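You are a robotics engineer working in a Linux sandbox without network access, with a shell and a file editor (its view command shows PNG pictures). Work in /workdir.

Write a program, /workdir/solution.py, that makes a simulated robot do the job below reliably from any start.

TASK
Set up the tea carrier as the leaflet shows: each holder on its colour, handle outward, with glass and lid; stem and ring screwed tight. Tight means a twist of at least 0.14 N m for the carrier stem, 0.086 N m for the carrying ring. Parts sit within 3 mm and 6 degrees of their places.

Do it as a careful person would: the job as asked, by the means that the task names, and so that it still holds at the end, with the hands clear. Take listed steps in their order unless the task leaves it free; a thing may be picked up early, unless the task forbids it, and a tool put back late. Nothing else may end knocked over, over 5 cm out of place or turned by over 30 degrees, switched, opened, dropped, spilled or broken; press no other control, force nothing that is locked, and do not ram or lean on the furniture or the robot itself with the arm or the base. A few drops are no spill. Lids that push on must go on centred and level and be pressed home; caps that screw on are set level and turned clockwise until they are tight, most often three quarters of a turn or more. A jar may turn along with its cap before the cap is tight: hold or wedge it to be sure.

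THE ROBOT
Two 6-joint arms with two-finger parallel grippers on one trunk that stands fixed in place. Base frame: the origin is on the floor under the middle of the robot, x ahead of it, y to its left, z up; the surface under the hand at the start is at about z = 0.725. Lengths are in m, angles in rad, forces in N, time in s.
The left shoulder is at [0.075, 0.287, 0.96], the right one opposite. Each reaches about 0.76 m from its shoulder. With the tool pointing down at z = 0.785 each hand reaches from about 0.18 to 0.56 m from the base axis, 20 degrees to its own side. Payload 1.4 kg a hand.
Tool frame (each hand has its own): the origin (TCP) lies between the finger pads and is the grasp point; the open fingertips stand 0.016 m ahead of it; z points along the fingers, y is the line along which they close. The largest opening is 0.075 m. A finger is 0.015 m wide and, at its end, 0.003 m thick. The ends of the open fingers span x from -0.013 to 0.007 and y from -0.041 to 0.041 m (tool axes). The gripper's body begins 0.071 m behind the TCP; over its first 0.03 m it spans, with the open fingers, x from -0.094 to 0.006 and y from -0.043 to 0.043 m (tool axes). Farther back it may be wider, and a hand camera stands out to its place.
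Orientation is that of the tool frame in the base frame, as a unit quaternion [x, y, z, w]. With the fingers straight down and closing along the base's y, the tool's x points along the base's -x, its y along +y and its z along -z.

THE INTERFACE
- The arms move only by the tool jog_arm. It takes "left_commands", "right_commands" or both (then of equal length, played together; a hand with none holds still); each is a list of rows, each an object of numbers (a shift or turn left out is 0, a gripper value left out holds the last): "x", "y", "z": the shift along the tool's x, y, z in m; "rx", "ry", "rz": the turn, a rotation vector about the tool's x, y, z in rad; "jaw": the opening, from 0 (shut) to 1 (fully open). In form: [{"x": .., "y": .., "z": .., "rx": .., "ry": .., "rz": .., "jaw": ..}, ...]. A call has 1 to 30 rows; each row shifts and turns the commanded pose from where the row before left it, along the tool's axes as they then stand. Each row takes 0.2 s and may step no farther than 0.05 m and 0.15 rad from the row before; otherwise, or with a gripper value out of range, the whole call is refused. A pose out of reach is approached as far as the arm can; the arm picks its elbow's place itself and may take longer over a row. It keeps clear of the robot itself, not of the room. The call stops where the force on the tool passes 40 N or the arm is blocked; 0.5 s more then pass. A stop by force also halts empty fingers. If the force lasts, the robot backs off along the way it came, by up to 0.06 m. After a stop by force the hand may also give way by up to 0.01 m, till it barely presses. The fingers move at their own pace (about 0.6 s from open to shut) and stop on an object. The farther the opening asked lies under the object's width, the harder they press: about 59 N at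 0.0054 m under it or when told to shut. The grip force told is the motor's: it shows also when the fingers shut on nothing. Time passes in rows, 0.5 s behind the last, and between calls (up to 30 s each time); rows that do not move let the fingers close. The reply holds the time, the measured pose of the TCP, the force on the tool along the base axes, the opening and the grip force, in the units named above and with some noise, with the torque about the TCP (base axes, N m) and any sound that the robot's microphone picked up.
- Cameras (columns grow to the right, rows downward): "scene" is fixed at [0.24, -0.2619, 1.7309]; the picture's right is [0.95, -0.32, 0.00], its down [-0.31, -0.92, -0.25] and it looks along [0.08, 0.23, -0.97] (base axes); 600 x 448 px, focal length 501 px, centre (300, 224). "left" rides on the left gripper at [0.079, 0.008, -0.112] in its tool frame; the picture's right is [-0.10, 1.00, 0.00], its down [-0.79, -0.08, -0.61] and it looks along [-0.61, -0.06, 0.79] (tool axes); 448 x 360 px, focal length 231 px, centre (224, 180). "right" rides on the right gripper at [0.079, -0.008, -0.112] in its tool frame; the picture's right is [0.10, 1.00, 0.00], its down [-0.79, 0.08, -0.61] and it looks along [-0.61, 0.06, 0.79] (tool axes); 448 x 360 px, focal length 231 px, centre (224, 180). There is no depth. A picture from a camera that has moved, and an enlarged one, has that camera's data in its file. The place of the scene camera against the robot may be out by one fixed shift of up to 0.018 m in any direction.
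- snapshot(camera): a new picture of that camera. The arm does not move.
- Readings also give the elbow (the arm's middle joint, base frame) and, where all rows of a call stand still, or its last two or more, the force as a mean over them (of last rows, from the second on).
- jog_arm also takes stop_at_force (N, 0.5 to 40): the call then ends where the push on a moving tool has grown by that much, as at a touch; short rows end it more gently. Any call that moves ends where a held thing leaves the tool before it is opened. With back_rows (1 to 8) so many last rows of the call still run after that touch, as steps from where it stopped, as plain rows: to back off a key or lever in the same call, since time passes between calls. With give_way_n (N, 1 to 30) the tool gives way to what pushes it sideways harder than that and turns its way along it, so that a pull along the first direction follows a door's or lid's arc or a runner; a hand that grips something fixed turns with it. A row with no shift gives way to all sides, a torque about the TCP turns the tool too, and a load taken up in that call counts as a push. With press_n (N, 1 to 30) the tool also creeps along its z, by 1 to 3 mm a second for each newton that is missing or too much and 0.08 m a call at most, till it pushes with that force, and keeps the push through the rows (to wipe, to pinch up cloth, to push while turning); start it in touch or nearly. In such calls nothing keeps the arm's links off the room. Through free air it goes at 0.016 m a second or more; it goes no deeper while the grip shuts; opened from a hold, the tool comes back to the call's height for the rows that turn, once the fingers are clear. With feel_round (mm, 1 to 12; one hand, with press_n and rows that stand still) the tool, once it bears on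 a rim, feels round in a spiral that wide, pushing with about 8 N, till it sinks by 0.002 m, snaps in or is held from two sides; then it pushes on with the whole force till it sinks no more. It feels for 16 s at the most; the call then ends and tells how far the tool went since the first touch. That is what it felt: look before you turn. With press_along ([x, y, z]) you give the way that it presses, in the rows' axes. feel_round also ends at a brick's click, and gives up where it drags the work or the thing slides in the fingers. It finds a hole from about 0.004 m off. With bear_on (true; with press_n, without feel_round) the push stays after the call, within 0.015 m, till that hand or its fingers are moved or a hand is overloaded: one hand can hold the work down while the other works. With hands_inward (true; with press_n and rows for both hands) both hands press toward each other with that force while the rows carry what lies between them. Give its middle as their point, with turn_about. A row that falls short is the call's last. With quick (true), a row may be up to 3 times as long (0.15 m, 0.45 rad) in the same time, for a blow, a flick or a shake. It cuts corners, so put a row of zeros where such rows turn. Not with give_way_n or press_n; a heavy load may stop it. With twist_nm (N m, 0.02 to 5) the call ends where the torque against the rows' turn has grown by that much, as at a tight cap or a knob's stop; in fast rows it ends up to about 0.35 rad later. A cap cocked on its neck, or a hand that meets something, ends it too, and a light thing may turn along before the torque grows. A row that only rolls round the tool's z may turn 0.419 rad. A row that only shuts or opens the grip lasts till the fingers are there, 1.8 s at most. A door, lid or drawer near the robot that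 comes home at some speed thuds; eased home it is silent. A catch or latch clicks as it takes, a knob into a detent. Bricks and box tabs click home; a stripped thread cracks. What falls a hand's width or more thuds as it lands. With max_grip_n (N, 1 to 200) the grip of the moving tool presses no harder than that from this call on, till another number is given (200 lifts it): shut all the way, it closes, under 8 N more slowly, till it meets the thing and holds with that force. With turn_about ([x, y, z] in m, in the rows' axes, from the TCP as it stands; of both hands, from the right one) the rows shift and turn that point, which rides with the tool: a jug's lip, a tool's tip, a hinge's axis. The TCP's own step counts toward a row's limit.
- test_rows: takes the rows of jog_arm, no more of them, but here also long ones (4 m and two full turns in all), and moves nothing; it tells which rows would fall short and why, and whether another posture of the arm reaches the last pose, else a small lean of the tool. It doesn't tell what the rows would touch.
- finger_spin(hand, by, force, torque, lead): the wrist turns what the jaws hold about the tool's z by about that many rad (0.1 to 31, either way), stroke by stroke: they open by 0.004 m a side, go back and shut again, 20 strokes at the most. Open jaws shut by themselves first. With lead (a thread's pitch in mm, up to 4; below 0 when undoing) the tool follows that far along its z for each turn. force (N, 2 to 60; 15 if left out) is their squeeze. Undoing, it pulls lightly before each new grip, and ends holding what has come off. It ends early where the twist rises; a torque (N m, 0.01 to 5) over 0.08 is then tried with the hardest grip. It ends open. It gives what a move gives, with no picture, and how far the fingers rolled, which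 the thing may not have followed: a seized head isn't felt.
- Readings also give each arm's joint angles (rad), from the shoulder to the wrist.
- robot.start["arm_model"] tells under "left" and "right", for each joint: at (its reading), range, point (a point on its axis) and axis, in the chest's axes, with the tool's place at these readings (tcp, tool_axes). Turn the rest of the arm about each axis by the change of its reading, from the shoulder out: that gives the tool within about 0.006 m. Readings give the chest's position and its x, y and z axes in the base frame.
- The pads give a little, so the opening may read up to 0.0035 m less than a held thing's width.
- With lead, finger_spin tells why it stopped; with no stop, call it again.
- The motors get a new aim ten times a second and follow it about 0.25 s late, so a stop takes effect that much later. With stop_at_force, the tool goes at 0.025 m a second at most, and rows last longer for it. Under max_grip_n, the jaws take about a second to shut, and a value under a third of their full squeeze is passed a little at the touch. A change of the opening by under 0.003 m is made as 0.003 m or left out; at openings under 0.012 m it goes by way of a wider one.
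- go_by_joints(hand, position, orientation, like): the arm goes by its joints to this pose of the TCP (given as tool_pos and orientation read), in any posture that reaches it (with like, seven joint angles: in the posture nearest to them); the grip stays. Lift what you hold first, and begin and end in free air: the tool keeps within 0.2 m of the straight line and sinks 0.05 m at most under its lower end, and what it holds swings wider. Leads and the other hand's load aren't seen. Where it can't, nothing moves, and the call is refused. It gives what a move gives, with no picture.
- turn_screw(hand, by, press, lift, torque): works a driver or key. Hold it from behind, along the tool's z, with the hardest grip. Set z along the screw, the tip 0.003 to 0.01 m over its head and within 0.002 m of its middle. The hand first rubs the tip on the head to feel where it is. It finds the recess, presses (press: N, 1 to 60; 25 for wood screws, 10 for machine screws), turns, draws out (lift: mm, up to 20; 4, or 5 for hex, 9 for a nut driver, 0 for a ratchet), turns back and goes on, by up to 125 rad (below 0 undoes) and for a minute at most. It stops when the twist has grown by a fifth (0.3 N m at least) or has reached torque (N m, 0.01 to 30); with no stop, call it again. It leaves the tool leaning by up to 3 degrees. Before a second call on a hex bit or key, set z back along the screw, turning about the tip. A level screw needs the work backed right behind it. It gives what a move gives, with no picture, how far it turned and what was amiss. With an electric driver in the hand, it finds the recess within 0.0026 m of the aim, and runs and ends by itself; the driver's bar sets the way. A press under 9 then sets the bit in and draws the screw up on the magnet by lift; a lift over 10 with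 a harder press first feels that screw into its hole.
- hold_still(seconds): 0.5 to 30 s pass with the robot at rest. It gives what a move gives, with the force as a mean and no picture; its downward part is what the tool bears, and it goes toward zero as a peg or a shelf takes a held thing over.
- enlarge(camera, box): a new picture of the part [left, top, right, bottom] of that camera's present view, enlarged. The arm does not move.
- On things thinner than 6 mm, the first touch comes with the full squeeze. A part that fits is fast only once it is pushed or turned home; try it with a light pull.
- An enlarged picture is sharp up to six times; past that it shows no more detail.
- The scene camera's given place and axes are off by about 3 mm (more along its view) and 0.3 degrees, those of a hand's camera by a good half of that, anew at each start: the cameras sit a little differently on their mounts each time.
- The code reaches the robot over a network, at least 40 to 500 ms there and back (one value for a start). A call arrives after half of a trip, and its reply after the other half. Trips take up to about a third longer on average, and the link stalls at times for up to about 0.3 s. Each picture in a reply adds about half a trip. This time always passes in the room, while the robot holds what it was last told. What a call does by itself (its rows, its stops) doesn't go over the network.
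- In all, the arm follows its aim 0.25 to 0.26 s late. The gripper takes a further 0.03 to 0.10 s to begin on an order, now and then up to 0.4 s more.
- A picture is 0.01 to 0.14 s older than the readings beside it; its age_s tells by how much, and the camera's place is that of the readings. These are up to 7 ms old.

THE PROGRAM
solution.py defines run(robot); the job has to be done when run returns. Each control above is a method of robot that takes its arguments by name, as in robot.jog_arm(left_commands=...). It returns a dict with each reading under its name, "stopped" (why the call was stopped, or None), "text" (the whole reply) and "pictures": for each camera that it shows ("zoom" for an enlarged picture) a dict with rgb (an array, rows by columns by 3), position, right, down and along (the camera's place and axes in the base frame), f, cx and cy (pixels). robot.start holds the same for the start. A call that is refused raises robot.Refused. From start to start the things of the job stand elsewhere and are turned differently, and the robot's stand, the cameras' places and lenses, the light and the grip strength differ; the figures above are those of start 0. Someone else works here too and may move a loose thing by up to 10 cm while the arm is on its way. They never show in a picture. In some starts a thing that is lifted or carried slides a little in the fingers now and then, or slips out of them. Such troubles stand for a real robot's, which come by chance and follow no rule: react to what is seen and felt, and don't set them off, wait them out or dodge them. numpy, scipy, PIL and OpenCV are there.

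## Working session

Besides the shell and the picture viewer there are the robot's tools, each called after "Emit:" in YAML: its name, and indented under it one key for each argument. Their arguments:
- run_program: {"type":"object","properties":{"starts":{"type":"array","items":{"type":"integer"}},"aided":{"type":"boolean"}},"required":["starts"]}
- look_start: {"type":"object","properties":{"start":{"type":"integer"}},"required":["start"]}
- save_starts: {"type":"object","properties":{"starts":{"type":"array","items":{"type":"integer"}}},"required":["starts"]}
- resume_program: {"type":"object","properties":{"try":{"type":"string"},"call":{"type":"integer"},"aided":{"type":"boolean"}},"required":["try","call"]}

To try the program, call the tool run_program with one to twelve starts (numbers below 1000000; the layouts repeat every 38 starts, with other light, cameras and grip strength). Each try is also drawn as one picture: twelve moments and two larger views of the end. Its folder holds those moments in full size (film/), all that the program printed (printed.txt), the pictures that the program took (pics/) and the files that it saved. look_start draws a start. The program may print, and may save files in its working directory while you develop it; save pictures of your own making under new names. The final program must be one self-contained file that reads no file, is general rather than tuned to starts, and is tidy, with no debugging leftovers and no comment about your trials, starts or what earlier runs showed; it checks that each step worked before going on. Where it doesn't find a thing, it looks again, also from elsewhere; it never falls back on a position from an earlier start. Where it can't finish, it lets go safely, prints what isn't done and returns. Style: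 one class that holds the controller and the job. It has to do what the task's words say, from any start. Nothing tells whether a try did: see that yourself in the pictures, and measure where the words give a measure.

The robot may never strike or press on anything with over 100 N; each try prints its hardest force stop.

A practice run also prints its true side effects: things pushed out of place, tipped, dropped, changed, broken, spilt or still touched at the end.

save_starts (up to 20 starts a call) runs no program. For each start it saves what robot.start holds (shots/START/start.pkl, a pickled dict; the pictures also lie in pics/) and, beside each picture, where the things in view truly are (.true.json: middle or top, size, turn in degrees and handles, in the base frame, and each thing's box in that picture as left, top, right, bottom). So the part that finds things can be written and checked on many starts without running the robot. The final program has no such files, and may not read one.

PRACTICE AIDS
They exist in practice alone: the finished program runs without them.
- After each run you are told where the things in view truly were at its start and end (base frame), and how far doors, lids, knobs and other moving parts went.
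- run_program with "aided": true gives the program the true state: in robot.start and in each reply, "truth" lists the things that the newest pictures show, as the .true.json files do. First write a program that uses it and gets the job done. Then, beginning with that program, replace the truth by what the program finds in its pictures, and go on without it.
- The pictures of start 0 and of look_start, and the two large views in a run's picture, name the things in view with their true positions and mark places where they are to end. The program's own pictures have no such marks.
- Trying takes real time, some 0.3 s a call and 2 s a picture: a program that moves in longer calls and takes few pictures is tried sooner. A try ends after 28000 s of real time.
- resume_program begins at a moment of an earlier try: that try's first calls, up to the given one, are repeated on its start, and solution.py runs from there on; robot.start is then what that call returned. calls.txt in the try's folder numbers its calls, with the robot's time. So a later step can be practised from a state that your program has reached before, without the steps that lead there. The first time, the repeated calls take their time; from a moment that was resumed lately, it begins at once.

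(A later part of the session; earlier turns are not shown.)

```bash
cd /workdir; ls; ls dev src; wc -l src/*.py; cat src/a_*.py src/b_*.py
```

```text
__pycache__
clean.py
dev
pics
runs
shots
solution.py
src
start0
tea.py
dev:
__pycache__
brieflog.py
build.py
cal0.py
cal1.py
cal2.py
cal3.py
cal4.py
cal5.py
det1.py
det2.py
det3.py
det4.py
det5.py
ed.py
ekf1.py
exp.py
fit.py
fric.py
geo.py
gl.py
inj.py
lib.py
m.png
m1.png
m2.png
m3.png
mm.py
mon.sh
mont.py
mv.py
plan1.py
plan2.py
plan3.py
plot.py
shapes.py
sol_dev.py
strip.py
sum.py
sv.py
sv2.py
t1.py
t10.py
t11.py
t12.py
t13.py
t14.py
t15.py
t16.py
t17.py
t18.py
t19.py
t2.py
t20.py
t21.py
t22.py
t23.py
t3.py
t4.py
t5.py
t6.py
t7.py
t8.py
t9.py
tune.py
up.py
vis0.py
wrap.py

src:
a_geometry.py
b_shapes.py
c_pictures.py
d_room.py
e_filter.py
f_moving.py
g_survey.py
h_handling.py
i_job.py
z_end.py
  137 src/a_geometry.py
  120 src/b_shapes.py
  208 src/c_pictures.py
  117 src/d_room.py
  253 src/e_filter.py
  156 src/f_moving.py
  151 src/g_survey.py
  324 src/h_handling.py
  124 src/i_job.py
    3 src/z_end.py
 1593 total
"""Sets up the tea carrier as its leaflet shows, with the hand cameras as the only eyes.

One Kalman filter estimates the errors of both arms together with the pose of every part. Each
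picture corrects it by matching the parts' outlines. Poses are 4 x 4 matrices, lengths are in m.
"""
from itertools import product
from types import SimpleNamespace as Item

import traceback #DEV
import cv2
import numpy as np
from numpy.linalg import inv, norm
from scipy.linalg import block_diag
from scipy.spatial import Delaunay
from scipy.spatial.transform import Rotation

TABLE = 0.725
UP = np.array([0.0, 0.0, 1.0])
MM, DEGREE = 0.001, np.pi / 180


# ---------------------------------------------------------------- poses

def unit(vector):
    return vector / np.maximum(norm(vector, axis=-1, keepdims=True), 1e-12)


def wrap(angle):
    return (angle + np.pi) % (2 * np.pi) - np.pi


def heading(angle):
    return np.stack([np.cos(angle), np.sin(angle), 0 * angle], -1)


def bearing(vector):
    return np.arctan2(vector[..., 1], vector[..., 0])


def shift(position):
    position = np.asarray(position, float)
    pose = np.zeros(position.shape[:-1] + (4, 4)) + np.eye(4)
    pose[..., :3, 3] = position
    return pose


def spin(axis, angle):
    """Turn about the x, y or z axis (0, 1, 2)."""
    pose = np.zeros(np.shape(angle) + (4, 4)) + np.eye(4)
    i, j = (axis + 1) % 3, (axis + 2) % 3
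    pose[..., i, i] = pose[..., j, j] = np.cos(angle)
    pose[..., j, i], pose[..., i, j] = np.sin(angle), -np.sin(angle)
    return pose


def nudged(pose, change):
    """The pose shifted by change[:3] and turned about its own origin by change[3:]."""
    pose = pose.copy()
    pose[:3, 3] += change[:3]
    pose[:3, :3] = cv2.Rodrigues(np.array(change[3:], float))[0] @ pose[:3, :3]
    return pose


def change_between(start, end):
    return np.r_[end[:3, 3] - start[:3, 3], Rotation.from_matrix(end[:3, :3] @ start[:3, :3].T).as_rotvec()]


def aligned(axis):
    """The least turn that takes z to the axis."""
    side = np.cross(UP, axis)
    return nudged(np.eye(4), np.r_[0, 0, 0, unit(side) * np.arctan2(norm(side), axis[2])])


def moved(pose, points):
    return points @ np.swapaxes(pose[..., :3, :3], -1, -2) + (pose[..., None, :3, 3] if pose.ndim > 2 else pose[:3, 3])


def pointing(yaw, tilt):
    """Tool with its fingers down, tilted toward the heading yaw. The pads stay upright."""
    return spin(2, yaw) @ spin(1, np.pi - tilt)


# ---------------------------------------------------------------- arm

SHOULDERS = {"left": (0.06, 0.3, 0.96), "right": (0.06, -0.3, 0.96)}
JOINT_AXES = [2, 1, 1, 1, 0, 2]
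JOINT_OFFSETS = shift([(0, 0, 0), (0.02, 0, 0), (0, 0, 0.264), (0.245, 0, 0.06), (0, 0, -0.074), (0, 0, 0)])
WRIST_TO_TOOL = shift((-0.044, 0, -0.1663)) @ pointing(0, 0)
JOINT_LOW = np.array([-2.0, -1.536, -1.2, -3.106, -1.536, -2.059])
JOINT_HIGH = np.array([2.0, 2.059, 1.483, -0.035, 1.536, 2.059])
LINK_WEIGHTS = np.array([0.0, 14.0, 10.0, 4.5, 4.0, 7.0])


def links(joints):
    """Poses of the six links and the tool, from the shoulder."""
    chain = [np.eye(4)]
    for k, axis in enumerate(JOINT_AXES):
        chain.append(chain[-1] @ JOINT_OFFSETS[k] @ spin(axis, joints[..., k]))
    return np.stack(chain[1:] + [chain[-1] @ WRIST_TO_TOOL], -3)


def joints_for(tool):
    """Joint angles for tool poses. Beyond reach the elbow comes out straight."""
    wrist = tool @ inv(WRIST_TO_TOOL)
    swing = bearing(wrist[..., :3, 3])
    wrist = spin(2, -swing) @ wrist
    pitch = np.arctan2(wrist[..., 0, 2], wrist[..., 2, 2])
    out = wrist[..., 0, 3] - 0.02 + 0.074 * np.sin(pitch)
    up = wrist[..., 2, 3] + 0.074 * np.cos(pitch)
    upper, fore = 0.264, np.hypot(0.245, 0.06)
    bend = np.arccos(np.clip((out ** 2 + up ** 2 - upper ** 2 - fore ** 2) / (2 * upper * fore), -1, 1))
    shoulder = np.arctan2(out, up) - np.arctan2(fore * np.sin(bend), upper + fore * np.cos(bend))
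    elbow = bend - np.arctan2(0.245, 0.06)
    return np.stack([swing, shoulder, elbow, pitch - shoulder - elbow, -np.arcsin(np.clip(wrist[..., 1, 2], -1, 1)),
                     np.arctan2(wrist[..., 1, 0], wrist[..., 1, 1])], -1)


def joint_twists(chain):
    axes = chain[range(6), :3, JOINT_AXES]
    return np.c_[np.cross(chain[:6, :3, 3], axes), axes].T


def gravity_torques(joints):
    chain = links(joints)
    middles = (chain[:6, :3, 3] + chain[1:, :3, 3]) / 2
    loads = np.c_[np.tile(-UP, (6, 1)), np.cross(middles, -UP)] * LINK_WEIGHTS[:, None]
    return np.triu(joint_twists(chain).T @ loads.T).sum(1)


def gripper_hulls(opening):
    """Corners of both fingers and of the gripper's body, in the tool frame."""
    side = MM * np.array([(7, 3, 16), (-13, 3, 16), (7, 20, -60), (-40, 12, -25), (-60, 17, -45), (-94, 12, -60)])
    finger = np.vstack([side * [1, 0, 1], side]) + [0, opening / 2, 0]
    half = max(0.045, opening / 2 + 0.021)
    return [finger, finger * [1, -1, 1], np.array(list(product((-0.094, 0.008), (-half, half), (-0.1, -0.06))))]


# ---------------------------------------------------------------- parts

def lathe(profile, at=(0, 0, 0), axis=UP, lines=(), clear=False):
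    """A turned body. The profile is (radius, height) in mm, with the solid on its left."""
    profile = MM * np.array(profile, float)
    step = np.diff(profile, axis=0)
    return Item(profile=profile, normal=unit(np.c_[step[:, 1], -step[:, 0]]), lines=lines, clear=clear,
                pose=shift(MM * np.array(at)) @ aligned(np.array(axis, float)))


def wire(points, radius):
    points = np.array(points, float)
    return [lathe([(radius, 0), (radius, norm(b - a))], a, unit(b - a)) for a, b in zip(points, points[1:])]


COLOURS = ("red", "yellow", "green", "blue", "white")
SOCKETS = spin(2, np.arange(5) * 0.4 * np.pi) @ shift((0.066, 0, 0))
# The leaflet's order, and how high over the table each part sits in the end (mm).
SEAT_HEIGHTS = {"holder": 4.3, "glass": 8.2, "lid": 80, "stem": 8.2, "bowl": 133.2, "cover": 158.2, "ring": 178.2}
SOCKET = [(29, 3), (29, 4), (29, 12), (26, 12), (26, 4.3), (0, 4.3)]
LOOP = [(15.95 + 2.83 * np.cos(a), 2.83 * np.sin(a)) for a in np.linspace(0, 13 * np.pi / 6, 14)]
SHAPES = {
    "tray": [lathe([(0, 0), (102, 0), (103.9, 12), (100.8, 12), (99, 4), (11.9, 4), (11.9, 8.2), (3, 8.2), (3, 16.6),
                    (1.9, 17.6), (0, 17.6)])] + [lathe(SOCKET, at / MM, lines=(1,)) for at in SOCKETS[:, :3, 3]],
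    "holder": [lathe([(0, 0), (22.3, 0), (24, 1.7), (24, 36), (22.2, 36), (22.2, 2), (0, 2)])]
    + wire([(24, 0, 32), (37, 0, 32), (40, 0, 28.5), (39.5, 0, 19.5), (24, 0, 11.3)], 2),
    "glass": [lathe([(0, 0), (19.4, 0), (20.8, 40), (23.5, 58), (23.7, 60.1), (24.1, 64.1), (24.8, 70), (25.4, 78.1),
                     (0, 78.1)], lines=(3, 4, 5, 6), clear=True)],
    "lid": [lathe([(0, 0), (18, 0), (19, 6.2), (27, 6.2), (27, 8.2), (17, 11.2), (6.9, 13.5), (6.9, 25.5), (5.4, 27),
                   (0, 27)])],
    "bowl": [lathe([(0, 0), (24, 0), (28, 4), (28, 20.1), (28, 25), (28, 30), (24.9, 30), (24.9, 4), (7.5, 4),
                    (7.5, 23.1), (4.4, 23.1), (4.4, 0)], lines=(3, 4))],
    "cover": [lathe([(0, 0), (23, 0), (24, 5), (29, 5), (29, 8), (10, 8), (10, 20), (4.5, 20), (4.5, 0)])],
    "stem": [lathe([(0, 0), (10.9, 0), (10.9, 11.4), (10.9, 31.6), (8, 36), (5.4, 36), (5.4, 112), (14, 112),
                    (14, 125), (3.95, 125), (3.95, 166.6), (3, 168), (3, 179), (2, 180), (0, 180)])],
    "block": [lathe([(11.5, 0), (28, 0), (28, 36), (11.5, 36), (11.5, 0)])],
    "ring": [lathe([(3.2, 8), (3.2, 1), (4.2, 0), (11, 0), (11, 12.8), (5.8, 17.8), (0, 17.8)], lines=(2,)),
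             lathe(LOOP, (0, 0, 33), (0, 1, 0))],
}

PAINTS = {"red": ((0, 0.62), (0, 9)), "yellow": ((0.75, 0.97), (0, 0.76)), "green": ((1.15, 99), (0, 0.9)),
          "blue": ((0.9, 99), (1.2, 9)), "white": ((0.94, 1.08), (0.92, 1.08)), "copper": ((0.55, 0.83), (0.6, 0.92)),
          "clear": ((0.92, 1.7), (0.8, 1.05))}
# How a part shows from above: its circles (radius, height; mm) and where it has which paint.
LOOKS = {
    "bowl": Item(circles=[(28, 30), (24.9, 30), (7.5, 23), (4.4, 23)], coat=(26, 30, "white")),
    "holder": Item(circles=[(24, 36), (22.2, 36)], coat=(14, 36, None)),
    "cover": Item(circles=[(29, 8), (10, 20), (4.5, 20)], coat=(19, 8, "copper")),
    "lid": Item(circles=[(27, 8), (27, 8), (6.9, 23)], coat=(19, 8, "white")),
    "stem": Item(circles=[(11.5, 36), (9.8, 31)], coat=(5, 36, "yellow")),
    "glass": Item(circles=[(25.4, 78), (24.8, 70), (24.1, 64), (23.6, 59), (19, 0)], coat=(10, 0, "clear")),
    "ring": Item(circles=[(18.9, 8), (13.1, 8)], coat=(16, 8, "yellow")),
}
# How a part may rest on the table, from under the middle of its circles: turned, leaning in its block, or lying.
TURNS = spin(2, np.arange(0, 360, 6) * DEGREE)
LEANS = np.array([spin(0, a) @ spin(1, b) for a, b in product(np.linspace(-5, 5, 5) * DEGREE, repeat=2)])
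LYING = shift(6.3 * MM * UP) @ spin(1, 102.6 * DEGREE) @ spin(2, np.pi / 2) @ shift(-0.033 * UP)
ATTITUDES = {
    "holder": TURNS,
    "stem": shift(0.035 * UP) @ LEANS @ shift(-0.035 * UP),
    "ring": TURNS[::2] @ LYING,
}
# The ways in which a part's axis may point after a fall.
FALLS = np.array([spin(2, yaw) @ spin(1, lean * DEGREE) @ spin(2, -yaw) for lean in (0, 12, 25, 40, 56, 74, 92)
                  for yaw in np.linspace(0, 2 * np.pi, int(28 * np.sin(lean * DEGREE)) + 1, endpoint=False)])
RING_FALLS = (FALLS[:7, None] @ TURNS[::4] @ LYING).reshape(-1, 4, 4)
# The parts whose turn matters, with the radius beyond which only their handle or hub shows.
ROUND_BODIES = {"holder": 0.027, "ring": 0.021}


def outline(body, eye, spacing):
    """Points and tangents of a turned body's corners and contours, seen from eye."""
    eye = moved(inv(body.pose), eye)
    reach, toward = norm(eye[:2]), bearing(eye)
    profile, normal = body.profile, body.normal
    points, tangents = [np.zeros((0, 3))], [np.zeros((0, 3))]
    for i, (r, z) in enumerate(profile[1:-1]):
        angle = np.linspace(0, 2 * np.pi, int(np.clip(2 * np.pi * r / spacing, 12, 120)), endpoint=False)
        facing = np.outer(reach * np.cos(angle - toward) - r, normal[i:i + 2, 0]) + normal[i:i + 2, 1] * (eye[2] - z) > 0
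        marked = normal[i] @ normal[i + 1] < 0.6 or i + 1 in body.lines
        angle = angle[(facing[:, 0] != facing[:, 1]) | (marked & (facing[:, 0] | (body.clear and i + 1 in body.lines)))]
        points.append(r * heading(angle) + z * UP)
        tangents.append(heading(angle + np.pi / 2))
    for start, end, (out, up) in zip(profile, profile[1:], normal):
        cosine = (start[0] - up * (eye[2] - start[1]) / max(out, 0.3)) / max(reach, 1e-6)
        if out > 0.3 and norm(end - start) > 2.5 * MM and abs(cosine) < 1:
            count = int(np.ceil(norm(end - start) / spacing))
            r, z = (start + np.outer((np.arange(count) + 0.5) / count, end - start)).T
            for angle in (toward + np.arccos(cosine), toward - np.arccos(cosine)):
                points.append(np.outer(r, heading(angle)) + np.outer(z, UP))
                tangents.append(np.tile(out * UP - up * heading(angle), (count, 1)))
    return moved(body.pose, np.vstack(points)), np.vstack(tangents) @ body.pose[:3, :3].T


def hidden_by(body, points, eye):
    """Which of the points the turned body hides from eye."""
    start = moved(inv(body.pose), points)[:, None]
    way = unit(moved(inv(body.pose), eye) - start)
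    (r0, z0), (dr, dz) = body.profile[:-1].T, np.diff(body.profile, axis=0).T
    rise = np.where(abs(way[..., 2]) < 1e-4, 1e-4, way[..., 2])
    first, onward = (z0 - start[..., 2]) / rise, np.where(abs(dz) < 1e-7, 1e-7, dz) / rise
    base, drift = start[..., :2] + first[..., None] * way[..., :2], onward[..., None] * way[..., :2]
    a, b, c = (drift ** 2).sum(-1) - dr ** 2, (base * drift).sum(-1) - r0 * dr, (base ** 2).sum(-1) - r0 ** 2
    square = b * b - a * c
    share = (np.multiply.outer([-1, 1], np.sqrt(np.maximum(square, 0))) - b) / np.where(a == 0, 1e-18, a)
    return ((square > 0) & (share >= 0) & (share <= 1) & (first + share * onward > 0.6 * MM)).any((0, 2))


def may_hide(body, points, eye):
    """Whether the body comes near the line from any of the points to eye."""
    low, high = body.profile.min(0), body.profile.max(0)
    middle = moved(body.pose, UP * (low[1] + high[1]) / 2) - eye
    return norm(np.cross(unit(points - eye), middle), axis=1).min() < np.hypot(high[0], (high[1] - low[1]) / 2) + 0.01


# How well an outline must lie on a close picture's edges, and how well on several views to be taken or to be sure.
LEAST_SUPPORT = {"tray": 0.28, "holder": 0.25, "glass": 0.2, "lid": 0.3, "stem": 0.28, "bowl": 0.28, "cover": 0.28, "ring": 0.2}
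LEAST_MERIT, SURE_MERIT = 0.42, 0.62
```

```bash
cd /workdir; cat src/c_*.py src/d_*.py src/e_*.py
```

```text
# ---------------------------------------------------------------- pictures

def camera_pose(picture):
    pose = shift(picture["position"])
    pose[:3, :3] = Rotation.from_matrix(np.c_[picture["right"], picture["down"], picture["along"]]).as_matrix()
    return pose


def project(view, points):
    local = moved(inv(view.pose), points)
    return local[..., :2] / np.maximum(local[..., 2:], 0.01) * view.f + view.centre


def sample(image, pixels):
    pixels = np.clip(pixels, -1e4, 1e4).astype(np.float32)
    values = cv2.remap(image, np.atleast_2d(pixels[..., 0]), np.atleast_2d(pixels[..., 1]), cv2.INTER_LINEAR)
    return values.reshape(pixels.shape[:-1] + image.shape[2:])


def edge_directions(tone, faint):
    """Doubled direction of the edges as two channels, of length 1 where they are well over faint."""
    dx, dy = (cv2.Scharr(tone, -1, 1 - k, k, scale=1 / 32) for k in (0, 1))
    xx, yy, xy = (np.einsum("ijk,ijk->ij", a, b) for a, b in ((dx, dx), (dy, dy), (dx, dy)))
    return np.dstack([xx - yy, 2 * xy]) / (xx + yy + faint ** 2)[..., None]


def doubled(normals):
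    return np.stack([normals[..., 0] ** 2 - normals[..., 1] ** 2, 2 * normals[..., 0] * normals[..., 1]], -1)


def edges_in_view(view, kind, pose, screens):
    """Edge points and tangents, in its own frame, that the view should show of a part at this pose."""
    eye = moved(inv(pose), view.pose[:3, 3])
    spacing = max(1.2 * MM, 3 * norm(eye) / view.f)
    points, tangents = (np.vstack(part) for part in zip(*[outline(body, eye, spacing) for body in SHAPES[kind]]))
    placed = moved(pose, points)
    shown = sample(view.free, project(view, placed)) > 0
    for bodies, where, seen_from in ((SHAPES[kind], points, eye), (screens, placed, view.pose[:3, 3])):
        for body in bodies:
            if shown.any() and not body.clear:
                shown[shown] = ~hidden_by(body, where[shown], seen_from)
    return Item(points=points[shown], tangents=tangents[shown])


def pixels_of(view, edges, pose):
    """Pixels and normals of a part's edges."""
    pixels = project(view, moved(pose, edges.points))
    along = project(view, moved(pose, edges.points + 0.1 * MM * edges.tangents)) - pixels
    return pixels, unit(along)[:, ::-1] * [-1, 1]


def agreement(view, pixels, normals):
    """How well an outline lies on the picture's edges. A short one counts for less."""
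    return (sample(view.edges, pixels) * doubled(normals)).sum() / (len(pixels) + 12) if len(pixels) else 0.0


def offset_scores(view, pixels, normals, reach):
    """How well an outline lies on edges, for each shift by up to reach pixels."""
    low, high = np.round(pixels.min(0)).astype(int), np.round(pixels.max(0)).astype(int)
    stencil = np.zeros((*(high - low + 1)[::-1], 2), np.float32)
    np.add.at(stencil, tuple((np.round(pixels).astype(int) - low).T[::-1]), doubled(normals) / len(pixels))
    field = cv2.warpAffine(view.edges, np.c_[np.eye(2), reach - low], (high - low + 2 * reach + 1).tolist(), flags=cv2.INTER_NEAREST)
    return cv2.matchTemplate(field, stencil, cv2.TM_CCORR)


def best_offset(view, pixels, normals, spread):
    """The shift in the picture that lays an outline on edges best, and how well it does."""
    reach = int(np.clip(3 * spread, 2, 60))
    score = offset_scores(view, pixels, normals, reach)
    offsets = np.dstack(np.meshgrid(*[np.arange(-reach, reach + 1)] * 2))
    best = np.argmax(score - 0.015 * (offsets ** 2).sum(-1) / spread ** 2)
    return offsets.reshape(-1, 2)[best], score.flat[best]


def nearest_edges(view, pixels, normals, spread):
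    """Offset along the normals to the likeliest picture edge, and that edge's weight."""
    steps = np.arange(-np.ceil(2 * spread) - 1, np.ceil(2 * spread) + 1.1, 0.5)
    line = pixels[:, None] + steps[:, None] * normals[:, None]
    rows = [sample(view.tone, line + side * normals[:, None, ::-1] * [-1, 1]) for side in (-1.2, 0, 1.2)]
    mean = sum(rows) / 3
    across = norm(mean[:, 2:] - mean[:, :-2], axis=2)
    before, peak, after, steps = across[:, :-2], across[:, 1:-1], across[:, 2:], steps[2:-2]
    strength = np.maximum(peak - 0.6 * norm(rows[2] - rows[0], axis=2)[:, 2:-2], 0)
    weight = np.where((peak >= before) & (peak > after), strength / (strength + 0.025), 0)
    best = np.arange(len(pixels)), (weight * np.exp(-0.5 * (steps / spread) ** 2)).argmax(1)
    offset = steps + 0.25 * (before - after) / np.minimum(before - 2 * peak + after, -1e-9)
    return np.clip(offset[best], -3 * spread, 3 * spread), weight[best]


def level_grid(low, high, cell, height):
    x, y = np.meshgrid(np.arange(low[0], high[0], cell), np.arange(low[1], high[1], cell))
    return np.dstack([x, y, np.full(x.shape, TABLE + height)])


def tray_by_colour(view):
    """The tray's rough pose, from the triangle of its red, green and blue sockets."""
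    cell = 3 * MM
    grid = level_grid((0.05, -0.5), (0.75, 0.5), cell, 8 * MM)
    pixels = project(view, grid)
    tone = sample(view.tone, pixels) * sample(view.free, pixels)[..., None]
    purity = (tone - np.maximum(np.roll(tone, 1, 2), np.roll(tone, 2, 2))) / (tone + 0.1)
    purity = cv2.blur(np.clip(purity / np.float32([0.35, 0.22, 0.25]), 0, 1), (15, 15))
    best = Item(score=0.45, pose=None)
    for yaw in np.arange(0, 360, 3) * DEGREE:
        steps = np.round((spin(2, yaw) @ SOCKETS[[0, 2, 3]])[:, 1::-1, 3] / cell).astype(int)
        seen = np.array([np.roll(purity[..., k], -step, (0, 1)) for k, step in enumerate(steps)])
        score = (seen.min(0) + seen.mean(0)) / 2 * (seen.min(0) > 0.4)
        if score.max() > best.score:
            best = Item(score=score.max(), pose=shift(grid.reshape(-1, 3)[score.argmax()] - 8 * MM * UP) @ spin(2, yaw))
    return best.pose


def from_above(views, low, high, height):
    """Mean tone and edge directions of the views, laid on a level plane in cells of 1 mm."""
    size = np.ceil((np.array(high) - low) / MM).astype(int)
    total = np.zeros((size[1], size[0], 6), np.float32)
    coarse = level_grid(low, high, 0.01, height)
    for view in views:
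        rows, columns = np.nonzero(sample(view.free, project(view, coarse)))
        if len(rows):
            first, last = np.maximum([columns.min() - 1, rows.min() - 1], 0) * 10, np.minimum(np.array([columns.max() + 1, rows.max() + 1]) * 10, size)
            plane = inv(view.pose) @ shift(np.r_[low + first * MM, TABLE + height])
            lens = np.array([[view.f, 0, view.centre[0]], [0, view.f, view.centre[1]], [0, 0, 1]])
            warp = lens @ (plane[:3, [0, 1, 3]] * [MM, MM, 1])
            tone, free = (cv2.warpPerspective(image, warp, (last - first).tolist(), flags=cv2.INTER_LINEAR | cv2.WARP_INVERSE_MAP)
                          for image in (view.tone, view.free))
            layers = np.dstack([tone, edge_directions(tone, 0.008), np.ones_like(free)])
            total[first[1]:last[1], first[0]:last[0]] += layers * free[..., None]
    return total[..., :3] / (total[..., 5:] + 1e-6), total[..., 3:5] / np.maximum(total[..., 5:], 1)


def circle_kernel(radius):
    offsets = np.dstack(np.meshgrid(*[np.arange(-int(radius) - 2, int(radius) + 3)] * 2))
    band = np.maximum(1 - abs(norm(offsets, axis=2) - radius), 0)
    return band / band.sum(), doubled(unit(offsets))


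def circle_score(edges, radius):
    """How well the edges round each cell follow a circle of that radius (in cells)."""
    band, directions = circle_kernel(radius)
    return sum(cv2.filter2D(edges[..., k], -1, band * directions[..., k]) for k in (0, 1))


def painted(tone, paint):
    """How well each cell's colour lies within the paint's ranges of green to red and of blue to green."""
    ratios = (tone[..., 1:] + 0.01) / (tone[..., :2] + 0.01)
    low, high = np.array(PAINTS[paint], np.float32).T
    return np.clip(1 + np.minimum(ratios - low, high - ratios).min(-1) / 0.05, 0, 1) * (tone.max(-1) > 0.05)


def leaflet_foot(tone, low, tray):
    """Pose of the middle of the leaflet's lower edge: the start of a wide white sheet beyond the tray."""
    white, best = painted(tone, "white"), Item(score=60, pose=None)
    for yaw in np.arange(-30, 31) * DEGREE:
        frame = shift(tray) @ spin(2, yaw)
        grid = moved(frame, level_grid((0.1, -0.5), (0.55, 0.5), 2 * MM, -TABLE))
        strip = sample(white, (grid[..., :2] - low) / MM)
        step = np.roll(cv2.blur(strip, (9, 1)), -6, 1) - np.roll(cv2.blur(strip, (5, 1)), 3, 1)
        score = cv2.blur(step, (1, 211), borderType=cv2.BORDER_CONSTANT) * 211
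        if score.max() > best.score:
            best = Item(score=score.max(), pose=shift(grid.reshape(-1, 3)[score.argmax()]) @ spin(2, yaw))
    return best.pose


def peaks(score, count, apart):
    """Columns and rows of the highest peaks."""
    score, found = score.copy(), []
    for _ in range(count):
        found.append(cv2.minMaxLoc(score)[3])
        cv2.circle(score, found[-1], apart, -9, -1)
    return found


def scan(views, kind, attitudes, around, reach, taken, count=1):
    """Poses that fit the views best, of a part in any of the attitudes with its middle within reach of around."""
    corners = surface_points(SOLIDS[kind])
    centred, attitudes = shift(-corners[:, 2].mean() * UP), shift(-attitudes[:, :3, 3]) @ attitudes
    across, up = np.arange(-reach, reach, 2 * MM), np.arange(-min(reach, 0.048), min(reach, 0.048), 3 * MM)
    grid = around + np.stack(np.meshgrid(up, across, across, indexing="ij")[::-1], -1).reshape(len(up), -1, 3)
    offsets = [project(view, grid) - project(view, around) for view in views]
    best, which = np.zeros(grid.shape[:2]), np.zeros(grid.shape[:2], int)
    for k, pose in enumerate(shift(around) @ attitudes @ centred):
        total = np.zeros(best.shape)
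        for view, offset in zip(views, offsets):
            edges, most = edges_in_view(view, kind, pose, ()), int(min(abs(offset).max(), 200)) + 2
            if len(edges.points) >= 15:
                scores = offset_scores(view, *pixels_of(view, edges, pose), most)
                total += sample(cv2.dilate(scores, np.ones((3, 3))), offset + most)
        total[up + moved(pose, corners)[:, 2].min() < TABLE - 7 * MM] = 0
        best, which = np.maximum(total, best), np.where(total > best, k, which)
    best[distance_to(taken, grid) < 0] = 0
    cells = [row * len(across) + column for column, row in peaks(best.max(0).reshape(len(across), -1), count, 12)]
    cells = [(best[:, cell].argmax(), cell) for cell in cells]
    return [Item(middle=grid[cell], pose=shift(grid[cell]) @ attitudes[which[cell]] @ centred) for cell in cells]


def fallen_poses(views, kind, point, taken):
    """The likeliest poses of a part that has come to rest anyhow, near a point on the table."""
    falls, poses = RING_FALLS if kind == "ring" else FALLS, []
    for rough in scan(views, kind, falls, point + 0.055 * UP, 0.12, taken, 3):
        fit = scan(views, kind, falls, rough.middle, 0.012, taken)[0]
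        for step in (6 * DEGREE, 3 * DEGREE, 2 * DEGREE):
            near = np.array([nudged(fit.pose, np.r_[0, 0, 0, turn]) for turn in product((0, -step, step), repeat=3)])
            fit = scan(views, kind, near, fit.middle, 0.006, taken)[0]
        poses.append(fit.pose)
    return poses


# ---------------------------------------------------------------- room to move

def cylinder(low, high, radius, pose=np.eye(4)):
    return Item(pose=pose @ shift(MM * UP * (low + high) / 2), half=MM * np.array([radius, (high - low) / 2]))


def box(low, high, pose=np.eye(4)):
    return Item(pose=pose @ shift(MM * np.add(low, high) / 2), half=MM * np.subtract(high, low) / 2)


SOLIDS = {
    "tray": [cylinder(0, 12, 104), cylinder(12, 18, 4)],
    "holder": [cylinder(0, 36, 24), box((24, -3, 10), (42, 3, 35))],
    "glass": [cylinder(0, 40, 21), cylinder(40, 78, 25.5)],
    "lid": [cylinder(0, 9, 27), cylinder(9, 12, 17), cylinder(12, 27, 7)],
    "bowl": [cylinder(0, 30, 28)],
    "cover": [cylinder(0, 8, 29), cylinder(8, 20, 10)],
    "stem": [cylinder(0, 36, 11), cylinder(36, 112, 5.5), cylinder(112, 125, 14), cylinder(125, 180, 4)],
    "ring": [cylinder(0, 12, 11.2), cylinder(-3, 3, 19, shift((0, 0, 0.033)) @ spin(0, np.pi / 2))],
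    "block": [cylinder(0, 38, 43)],
    "leaflet": [box((0, -215, -150), (305, 215, 2), spin(1, -60 * DEGREE))],
}
STAND = [box((-200, -435, 797), (174, 435, 863))] + [cylinder(-100, 260, 75, shift(at)) for at in SHOULDERS.values()]


def gripper_balls(opening):
    """Balls (x, y, z, radius) that enclose the gripper and its camera, in the tool frame."""
    finger = []
    for z in (16, 11, 5, -2, -10, -19, -29, -39, -50, -60):
        back = np.interp(z, (-60, -45, -25, 16), (-94, -60, -40, -13))
        for x in np.linspace(7, back, int((7 - back) / (14 - z / 2.5)) + 3):
            finger += [(x, opening / MM / 2 + y, z, 0) for y in (0, 3 + (16 - z) * 17 / 76)]
    body = [(x, y, -88, 17) for x, y in product((-80, -56, -32, -8), (-36, -12, 12, 36))]
    wrist = [(-44, 0, -125, 32), (-44, 0, -160, 32), (-44, 0, -200, 38), (-100, 0, -190, 42), (-80, 0, -120, 22)]
    camera = [(79, -12, -112, 15), (79, 12, -112, 15)] + [(x, 0, -112, 8) for x in (0, 15, 30, 45, 60)]
    return MM * np.vstack([finger, np.array(finger) * [1, -1, 1, 1], body, wrist, camera])


def surface_points(solids):
    points = []
    for solid in solids:
        if len(solid.half) == 3:
            local = np.array(list(product((-1, 1), repeat=3))) * solid.half
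        else:
            rim = solid.half[0] * heading(np.arange(0, 6.28, min(0.8, 0.01 / solid.half[0])))
            local = np.vstack([rim + z * UP for z in np.linspace(-1, 1, int(solid.half[1] / 0.01) + 2) * solid.half[1]])
        points.append(moved(solid.pose, local))
    return np.vstack(points)


def distance_to(solids, points, far=0.05):
    """Distance from each point to the nearest solid, negative inside. Points come in rows of near neighbours."""
    least = np.full(points.shape[:-1], far + 0.045)
    low, high = points.min(-2), points.max(-2)
    for solid in solids:
        middle = solid.pose[:3, 3]
        near = norm(np.clip(middle, low, high) - middle, axis=-1) < norm(solid.half) + far + 0.045
        if near.any():
            local = abs((points[near] - middle) @ solid.pose[:3, :3])
            if len(solid.half) == 2:
                local = np.stack([np.hypot(local[..., 0], local[..., 1]), local[..., 2]], -1)
            beyond = local - solid.half
            least[near] = np.minimum(least[near], norm(np.maximum(beyond, 0), axis=-1) + np.minimum(beyond.max(-1), 0))
    return least


# ---------------------------------------------------------------- grasps

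YAWS, TILTS = np.arange(0, 360, 10) * DEGREE, np.arange(-40, 66, 5) * DEGREE
TURNED = np.add.outer(range(len(YAWS)), range(len(YAWS))) % len(YAWS)
CLOCKWISE = TURNED[-np.arange(19)]
RISE = 0.045
LEAST_SLIDE = DEGREE * np.array([0.6, 1.5, 1.5, 1.5, 1.2, 1.2])


def grip_for(kind, tips, top, width, widest, depth, press=4, proud=3, rest=np.eye(4), yaws=range(len(YAWS))):
    """The grasps of a part that has the pose rest on the table, by yaw and tilt.
< truncated lines 286-321 >
...ing(yaw, tilt) @ spin(2, roll) @ shift((0.003, 0, -0.016))
                       for yaw, tilt, roll in product(YAWS, np.arange(5, 80, 10) * DEGREE, YAWS[::3])])
DRAG_TOOLS[:, 2, 3] += 0.01 * abs(DRAG_TOOLS[:, 2, 0]) + 0.003 * abs(DRAG_TOOLS[:, 2, 1])


# ---------------------------------------------------------------- the job

def spreads(across, height, lean, yaw):
    """Standard deviations of a pose, from mm and degrees."""
    return np.array([across * MM, across * MM, height * MM, lean * DEGREE, lean * DEGREE, yaw * DEGREE])


# Spread of each joint's error: offset, give per N m, half its play, and what varies with posture.
JOINT_ERRORS = DEGREE * np.array([[1.5, 1.5, 1.5, 3.0, 3.0, 3.0], [0.0, 0.1, 0.15, 0.6, 0.6, 0.3],
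                                  [0.15, 0.03, 0.03, 0.05, 0.1, 0.1], [0.04, 0.05, 0.07, 0.08, 0.08, 0.08]])
WIDEST = 0.075
ROUGH, FINE = (8, 6, 4, 3, 2, 1.5, 1, 1), (3, 2, 1.5, 1, 1)
SIGHT = np.array([-np.sin(0.28), 0, np.cos(0.28)])


class TeaCarrierJob:
    def __init__(self, robot):
        self.robot, self.random = robot, np.random.default_rng(0)
        self.state, self.covariance = np.zeros(0), np.zeros((0, 0))
        self.arms = [self.add_arm(name) for name in SHOULDERS]
        self.note(robot.start)
        for arm in self.arms:
            picture = robot.start["pictures"][arm.name]
            arm.lens = Item(f=picture["f"], centre=np.array([picture["cx"], picture["cy"]]),
                            size=np.array(np.shape(picture["rgb"])[1::-1]))
            arm.camera = self.add_frame(arm, inv(arm.reading) @ camera_pose(picture), spreads(1.5, 1.5, 0.2, 0.2))
            arm.grip = self.add_frame(arm, np.eye(4), np.zeros(6))
        self.things, self.footings = [], []
        self.tray, self.leaflet, self.block = map(self.add_thing, ("tray", "leaflet", "block"))
        self.parts = []
        for kind, height in SEAT_HEIGHTS.items():
            seats = zip(COLOURS, SOCKETS) if kind in ("holder", "glass", "lid") else [(None, np.eye(4))]
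            self.parts += [self.add_thing(kind, colour, shift(height * MM * UP) @ seat) for colour, seat in seats]
        self.stem, self.ring = self.parts[15], self.parts[18]

    # ------------------------------------------------------------ estimate

    def add_unknowns(self, spread):
        self.state = np.r_[self.state, 0 * spread]
        self.covariance = block_diag(self.covariance, np.diag(spread ** 2))
        return slice(len(self.state) - len(spread), len(self.state))

    def add_frame(self, parent, pose, spread, **more):
        return Item(parent=parent, pose=pose, slot=self.add_unknowns(spread), joints=None, **more)

    def add_arm(self, name):
        return Item(name=name, parent=self.add_frame(None, shift(SHOULDERS[name]), spreads(4, 4, 0.3, 0.1)),
                    slot=self.add_unknowns(JOINT_ERRORS.ravel()), joints=None, play=np.zeros(6), held=None, parked=False)

    def add_thing(self, kind, colour=None, seat=None):
        self.things.append(self.add_frame(None, shift((0.4, 0, TABLE)), np.zeros(6), kind=kind, colour=colour, seat=seat,
                                          found=False, done=False, support=0.0, tries=0,
                                          name="%s for the %s place" % (kind, colour) if colour else kind))
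        return self.things[-1]

    def known(self):
        return [thing for thing in self.things if thing.found]

    def reset(self, frame, parent, pose, spread):
        """Starts afresh on a frame's pose, which is given relative to the parent."""
        frame.parent, frame.pose = parent, pose
        self.state[frame.slot] = self.covariance[frame.slot] = self.covariance[:, frame.slot] = 0
        self.loosen(frame, spread)

    def loosen(self, frame, spread):
        self.covariance[frame.slot, frame.slot] += np.diag(spread ** 2)

    @staticmethod
    def error_terms(arm, joints):
        return np.hstack([np.eye(6), np.diag(gravity_torques(joints)), np.diag(arm.play), np.eye(6)])

    def pose(self, frame, within=None):
        """A frame's pose in the room or within another frame. An arm's frame is its tool."""
        if frame is None:
            return np.eye(4)
        own = nudged(frame.pose, self.state[frame.slot]) if frame.joints is None else links(self.true_joints(frame))[-1]
        pose = self.pose(frame.parent) @ own
        return pose if within is None else inv(self.pose(within)) @ pose

    def twist_slope(self, frame):
        """How a frame's twist in the room depends on the unknowns."""
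        if frame is None:
            return np.zeros((6, len(self.state)))
        above, slope = self.pose(frame.parent), self.twist_slope(frame.parent)
        if frame.joints is None:
            axes = above[:3, :3]
            slope[:, frame.slot] = np.block([[axes, np.cross(self.pose(frame)[:3, 3], axes.T).T], [0 * axes, axes]])
        else:
            slope[:, frame.slot] = joint_twists(above @ links(self.true_joints(frame))) @ frame.terms
        return slope

    def slope_between(self, frame, other):
        """How the frame's shift and turn against the other depend on the unknowns."""
        slope = self.twist_slope(frame) - self.twist_slope(other)
        slope[:3] += np.cross(slope[3:].T, self.pose(frame)[:3, 3]).T
        return slope

    def suggest(self, frame, other, pose, spread):
        """Corrects the estimate by word that the frame, as judged from the other, has this pose in the room."""
        slope = self.slope_between(frame, other)
        link = self.covariance @ slope.T
        gain = link @ inv(slope @ link + np.diag(spread ** 2))
        self.state += gain @ change_between(self.pose(frame), pose)
        self.covariance -= gain @ link.T

    def note(self, reply):
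        """Takes in the readings of a reply."""
        self.reply = reply
        for arm in self.arms:
            arm.reading = shift(reply[arm.name + "_tool_pos"])
            arm.reading[:3, :3] = Rotation.from_quat(reply[arm.name + "_orientation"]).as_matrix()
            arm.opening = reply[arm.name + "_opening"]
            joints = joints_for(inv(arm.parent.pose) @ arm.reading)
            step = joints - (joints if arm.joints is None else arm.joints)
            arm.play = np.clip(arm.play + step / [0.002, 0.01, 0.01, 0.01, 0.01, 0.01], -1, 1)
            arm.joints, arm.terms = joints, self.error_terms(arm, joints)
            kept, varying = np.exp(-norm(step) / 0.3), np.arange(arm.slot.stop - 6, arm.slot.stop)
            self.state[varying] *= kept
            self.covariance[varying] *= kept
            self.covariance[:, varying] *= kept
            self.covariance[varying, varying] += (1 - kept ** 2) * JOINT_ERRORS[-1] ** 2

    # ------------------------------------------------------------ seeing

    def picture(self, arm, middle=None, zoom=1.0):
        """A view from the arm's camera, enlarged round the pixel middle."""
        if zoom < 1.1:
            return self.make_view(arm, self.robot.snapshot(camera=arm.name)["pictures"][arm.name])
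        half = arm.lens.size / zoom / 2
        middle = np.clip(middle, half, arm.lens.size - half)
        reply = self.robot.enlarge(camera=arm.name, box=np.r_[middle - half, middle + half].tolist())
        return self.make_view(arm, reply["pictures"]["zoom"])

    def make_view(self, arm, picture):
        tone = cv2.GaussianBlur(np.sqrt(np.asarray(picture["rgb"], np.float32) / 255), (0, 0), 0.7)
        view = Item(arm=arm, tone=tone, f=picture["f"], centre=np.array([picture["cx"], picture["cy"]]) - 0.5,
                    pose=self.pose(arm.camera, arm), free=np.zeros(tone.shape[:2], np.uint8))
        view.free[3:-3, 3:-3] = 1
        for hull in gripper_hulls(arm.opening):
            margins = np.vstack([hull + 1.5 * MM * side for side in np.r_[np.eye(3), -np.eye(3)]])
            cv2.fillConvexPoly(view.free, cv2.convexHull(project(view, margins).astype(np.int32)), 0)
        view.edges = edge_directions(tone, 0.008) * view.free[..., None]
        view.pose = self.pose(arm.camera)
        return view

    def screens(self, view, thing, pose):
        """The opaque bodies of other things that may stand between the camera and the thing at this pose."""
        eye, corners = view.pose[:3, 3], moved(pose, surface_points(SOLIDS[thing.kind]))
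        bodies = [Item(**{**vars(body), "pose": place @ body.pose}) for other in self.known() if other is not thing
                  for place in [self.pose(other)] for body in SHAPES.get(other.kind, ()) if not body.clear]
        return [body for body in bodies if may_hide(body, corners, eye)]

    def trace(self, view, thing):
        pose = self.pose(thing)
        return Item(thing=thing, **vars(edges_in_view(view, thing.kind, pose, self.screens(view, thing, pose))))

    def lay_over(self, view, trace):
        """Puts a trace where the present estimate has it in the picture."""
        trace.pose = self.pose(trace.thing)
        trace.slope = self.slope_between(trace.thing, view.arm.camera)
        trace.range = norm(trace.pose[:3, 3] - view.pose[:3, 3])
        trace.pixels, trace.normals = pixels_of(view, trace, trace.pose)

    def weigh(self, view, trace, offset, spread):
        """What the picture's edges tell about a trace's pose: information, pull, and the noise of the whole."""
        found, weight = nearest_edges(view, trace.pixels + offset, trace.normals, spread)
        trace.support = np.mean(weight * np.exp(-0.5 * found ** 2))
        weight = weight / np.hypot(1, found / spread) / (0.7 + spread)
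        points = moved(trace.pose, trace.points)
        local = moved(inv(view.pose), points)
        gradient = np.c_[trace.normals, -(trace.normals * local[:, :2]).sum(1) / local[:, 2]] * view.f / local[:, 2:]
        gradient = gradient @ view.pose[:3, :3].T
        rows = np.c_[gradient, np.cross(points - trace.pose[:3, 3], gradient)] * weight[:, None]
        size = points.std(0).max() + MM
        depth = (trace.pose[:3, 3] - view.pose[:3, 3]) * 0.1 * MM / size
        noise = np.diag(np.repeat([0.1 * MM, 0.15 * MM / size], 3) ** 2)
        noise[:3, :3] += np.outer(depth, depth)
        return rows.T @ rows, rows.T @ ((found + trace.normals @ offset) * weight), noise

    def guess(self, view, thing):
        """A random state that the estimate allows, as far as it bears on the thing's place in the view."""
        slope = self.slope_between(thing, view.arm.camera)
        link = self.covariance @ slope.T
        root = np.linalg.cholesky(slope @ link + 1e-8 * np.eye(6))
        return self.state + link @ inv(root.T) @ self.random.normal(0, 1.4, 6)

    def match(self, view, things, rounds, guess):
        """Corrects the estimate by a view, begun from a guess. Each thing's support tells how well it shows."""
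        before, self.state = self.state, guess
        view.pose = self.pose(view.arm.camera)
        for thing in things:
            thing.support = 0.0
        traces = [trace for trace in (self.trace(view, thing) for thing in things) if len(trace.points) >= 15]
        for count, spread in enumerate(rounds if traces else ()):
            facts = []
            for trace in traces:
                self.lay_over(view, trace)
                offset = np.zeros(2)
                if count == 0:
                    doubt = np.sqrt(np.trace(trace.slope[:3] @ self.covariance @ trace.slope[:3].T) / 2)
                    offset = best_offset(view, trace.pixels, trace.normals, doubt * view.f / trace.range + 0.5)[0]
                facts.append(self.weigh(view, trace, offset, spread))
            slope = np.vstack([trace.slope for trace in traces])
            informations, pulls, noises = zip(*facts)
            information, link = block_diag(*informations), self.covariance @ slope.T
            gain = link @ inv(np.eye(len(slope)) + information @ (slope @ link + block_diag(*noises)))
            self.state = before + gain @ (np.concatenate(pulls) + information @ slope @ (self.state - before))
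            view.pose = self.pose(view.arm.camera)
        seen = [trace for trace in traces if trace.support > LEAST_SUPPORT[trace.thing.kind]]
        if not traces or len(seen) < len(traces):
            self.state = before
            traces.sort(key=lambda trace: trace.support / LEAST_SUPPORT[trace.thing.kind])
            return seen and self.match(view, [trace.thing for trace in traces[1:]], rounds, guess)
        covariance = self.covariance - gain @ information @ link.T
        self.covariance = (covariance + covariance.T) / 2
        for trace in seen:
            trace.thing.support = trace.support
        return seen

    def fit_turn(self, view, part, span):
        """Turns a part about its round body, by up to span degrees, till its handle or hub lies on edges."""
        if part.kind not in ROUND_BODIES or not part.support:
            return
        rest, pose, scores = GRIPS[part.kind].rest, self.pose(part), []
        turns, screens = inv(rest) @ spin(2, np.arange(-span, span) * DEGREE) @ rest, self.screens(view, part, pose)
        for row in turns.reshape(-1, 10, 4, 4):
            edges = edges_in_view(view, part.kind, pose @ row[5], screens)
            outer = norm(moved(rest, edges.points)[:, :2], axis=1) > ROUND_BODIES[part.kind]
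            edges = Item(points=edges.points[outer], tangents=edges.tangents[outer])
            scores += [agreement(view, *pixels_of(view, edges, pose @ turn)) for turn in row]
        self.scores = np.array(scores) #DEV
        if max(scores) > max(0.38, 1.1 * scores[span]):
            self.say("  turned", part.name, np.argmax(scores) - span, round(max(scores), 2), round(scores[span], 2)) #DEV
            part.pose = part.pose @ turns[np.argmax(scores)]

    def follow(self, view, things, frame, spread, guesses, doubt=0.12):
        """Matches things that ride on a frame which may have shifted by about spread. Returns whether any shows.

        An outline can lock on the wrong edges, so the match is also begun from so many random guesses."""
        state, covariance, outcomes = self.state, self.covariance, []
        for count in range(2 + guesses):
            self.state, self.covariance, share = state.copy(), covariance.copy(), min(count, 1)
            self.loosen(frame, share * spread)
            seen = self.match(view, things, ROUGH if count else FINE, self.guess(view, things[0]) if count > 1 else state)
            outcomes.append(Item(worth=sum(trace.support * len(trace.points) for trace in seen) * (1 - doubt * share),
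                                 state=self.state, covariance=self.covariance, supports=[thing.support for thing in things]))
        best = max(outcomes, key=lambda outcome: outcome.worth)
        self.state, self.covariance = best.state, best.covariance
        view.pose = self.pose(view.arm.camera)
        for thing, support in zip(things, best.supports):
            thing.support = support
        return best.worth > 0
```

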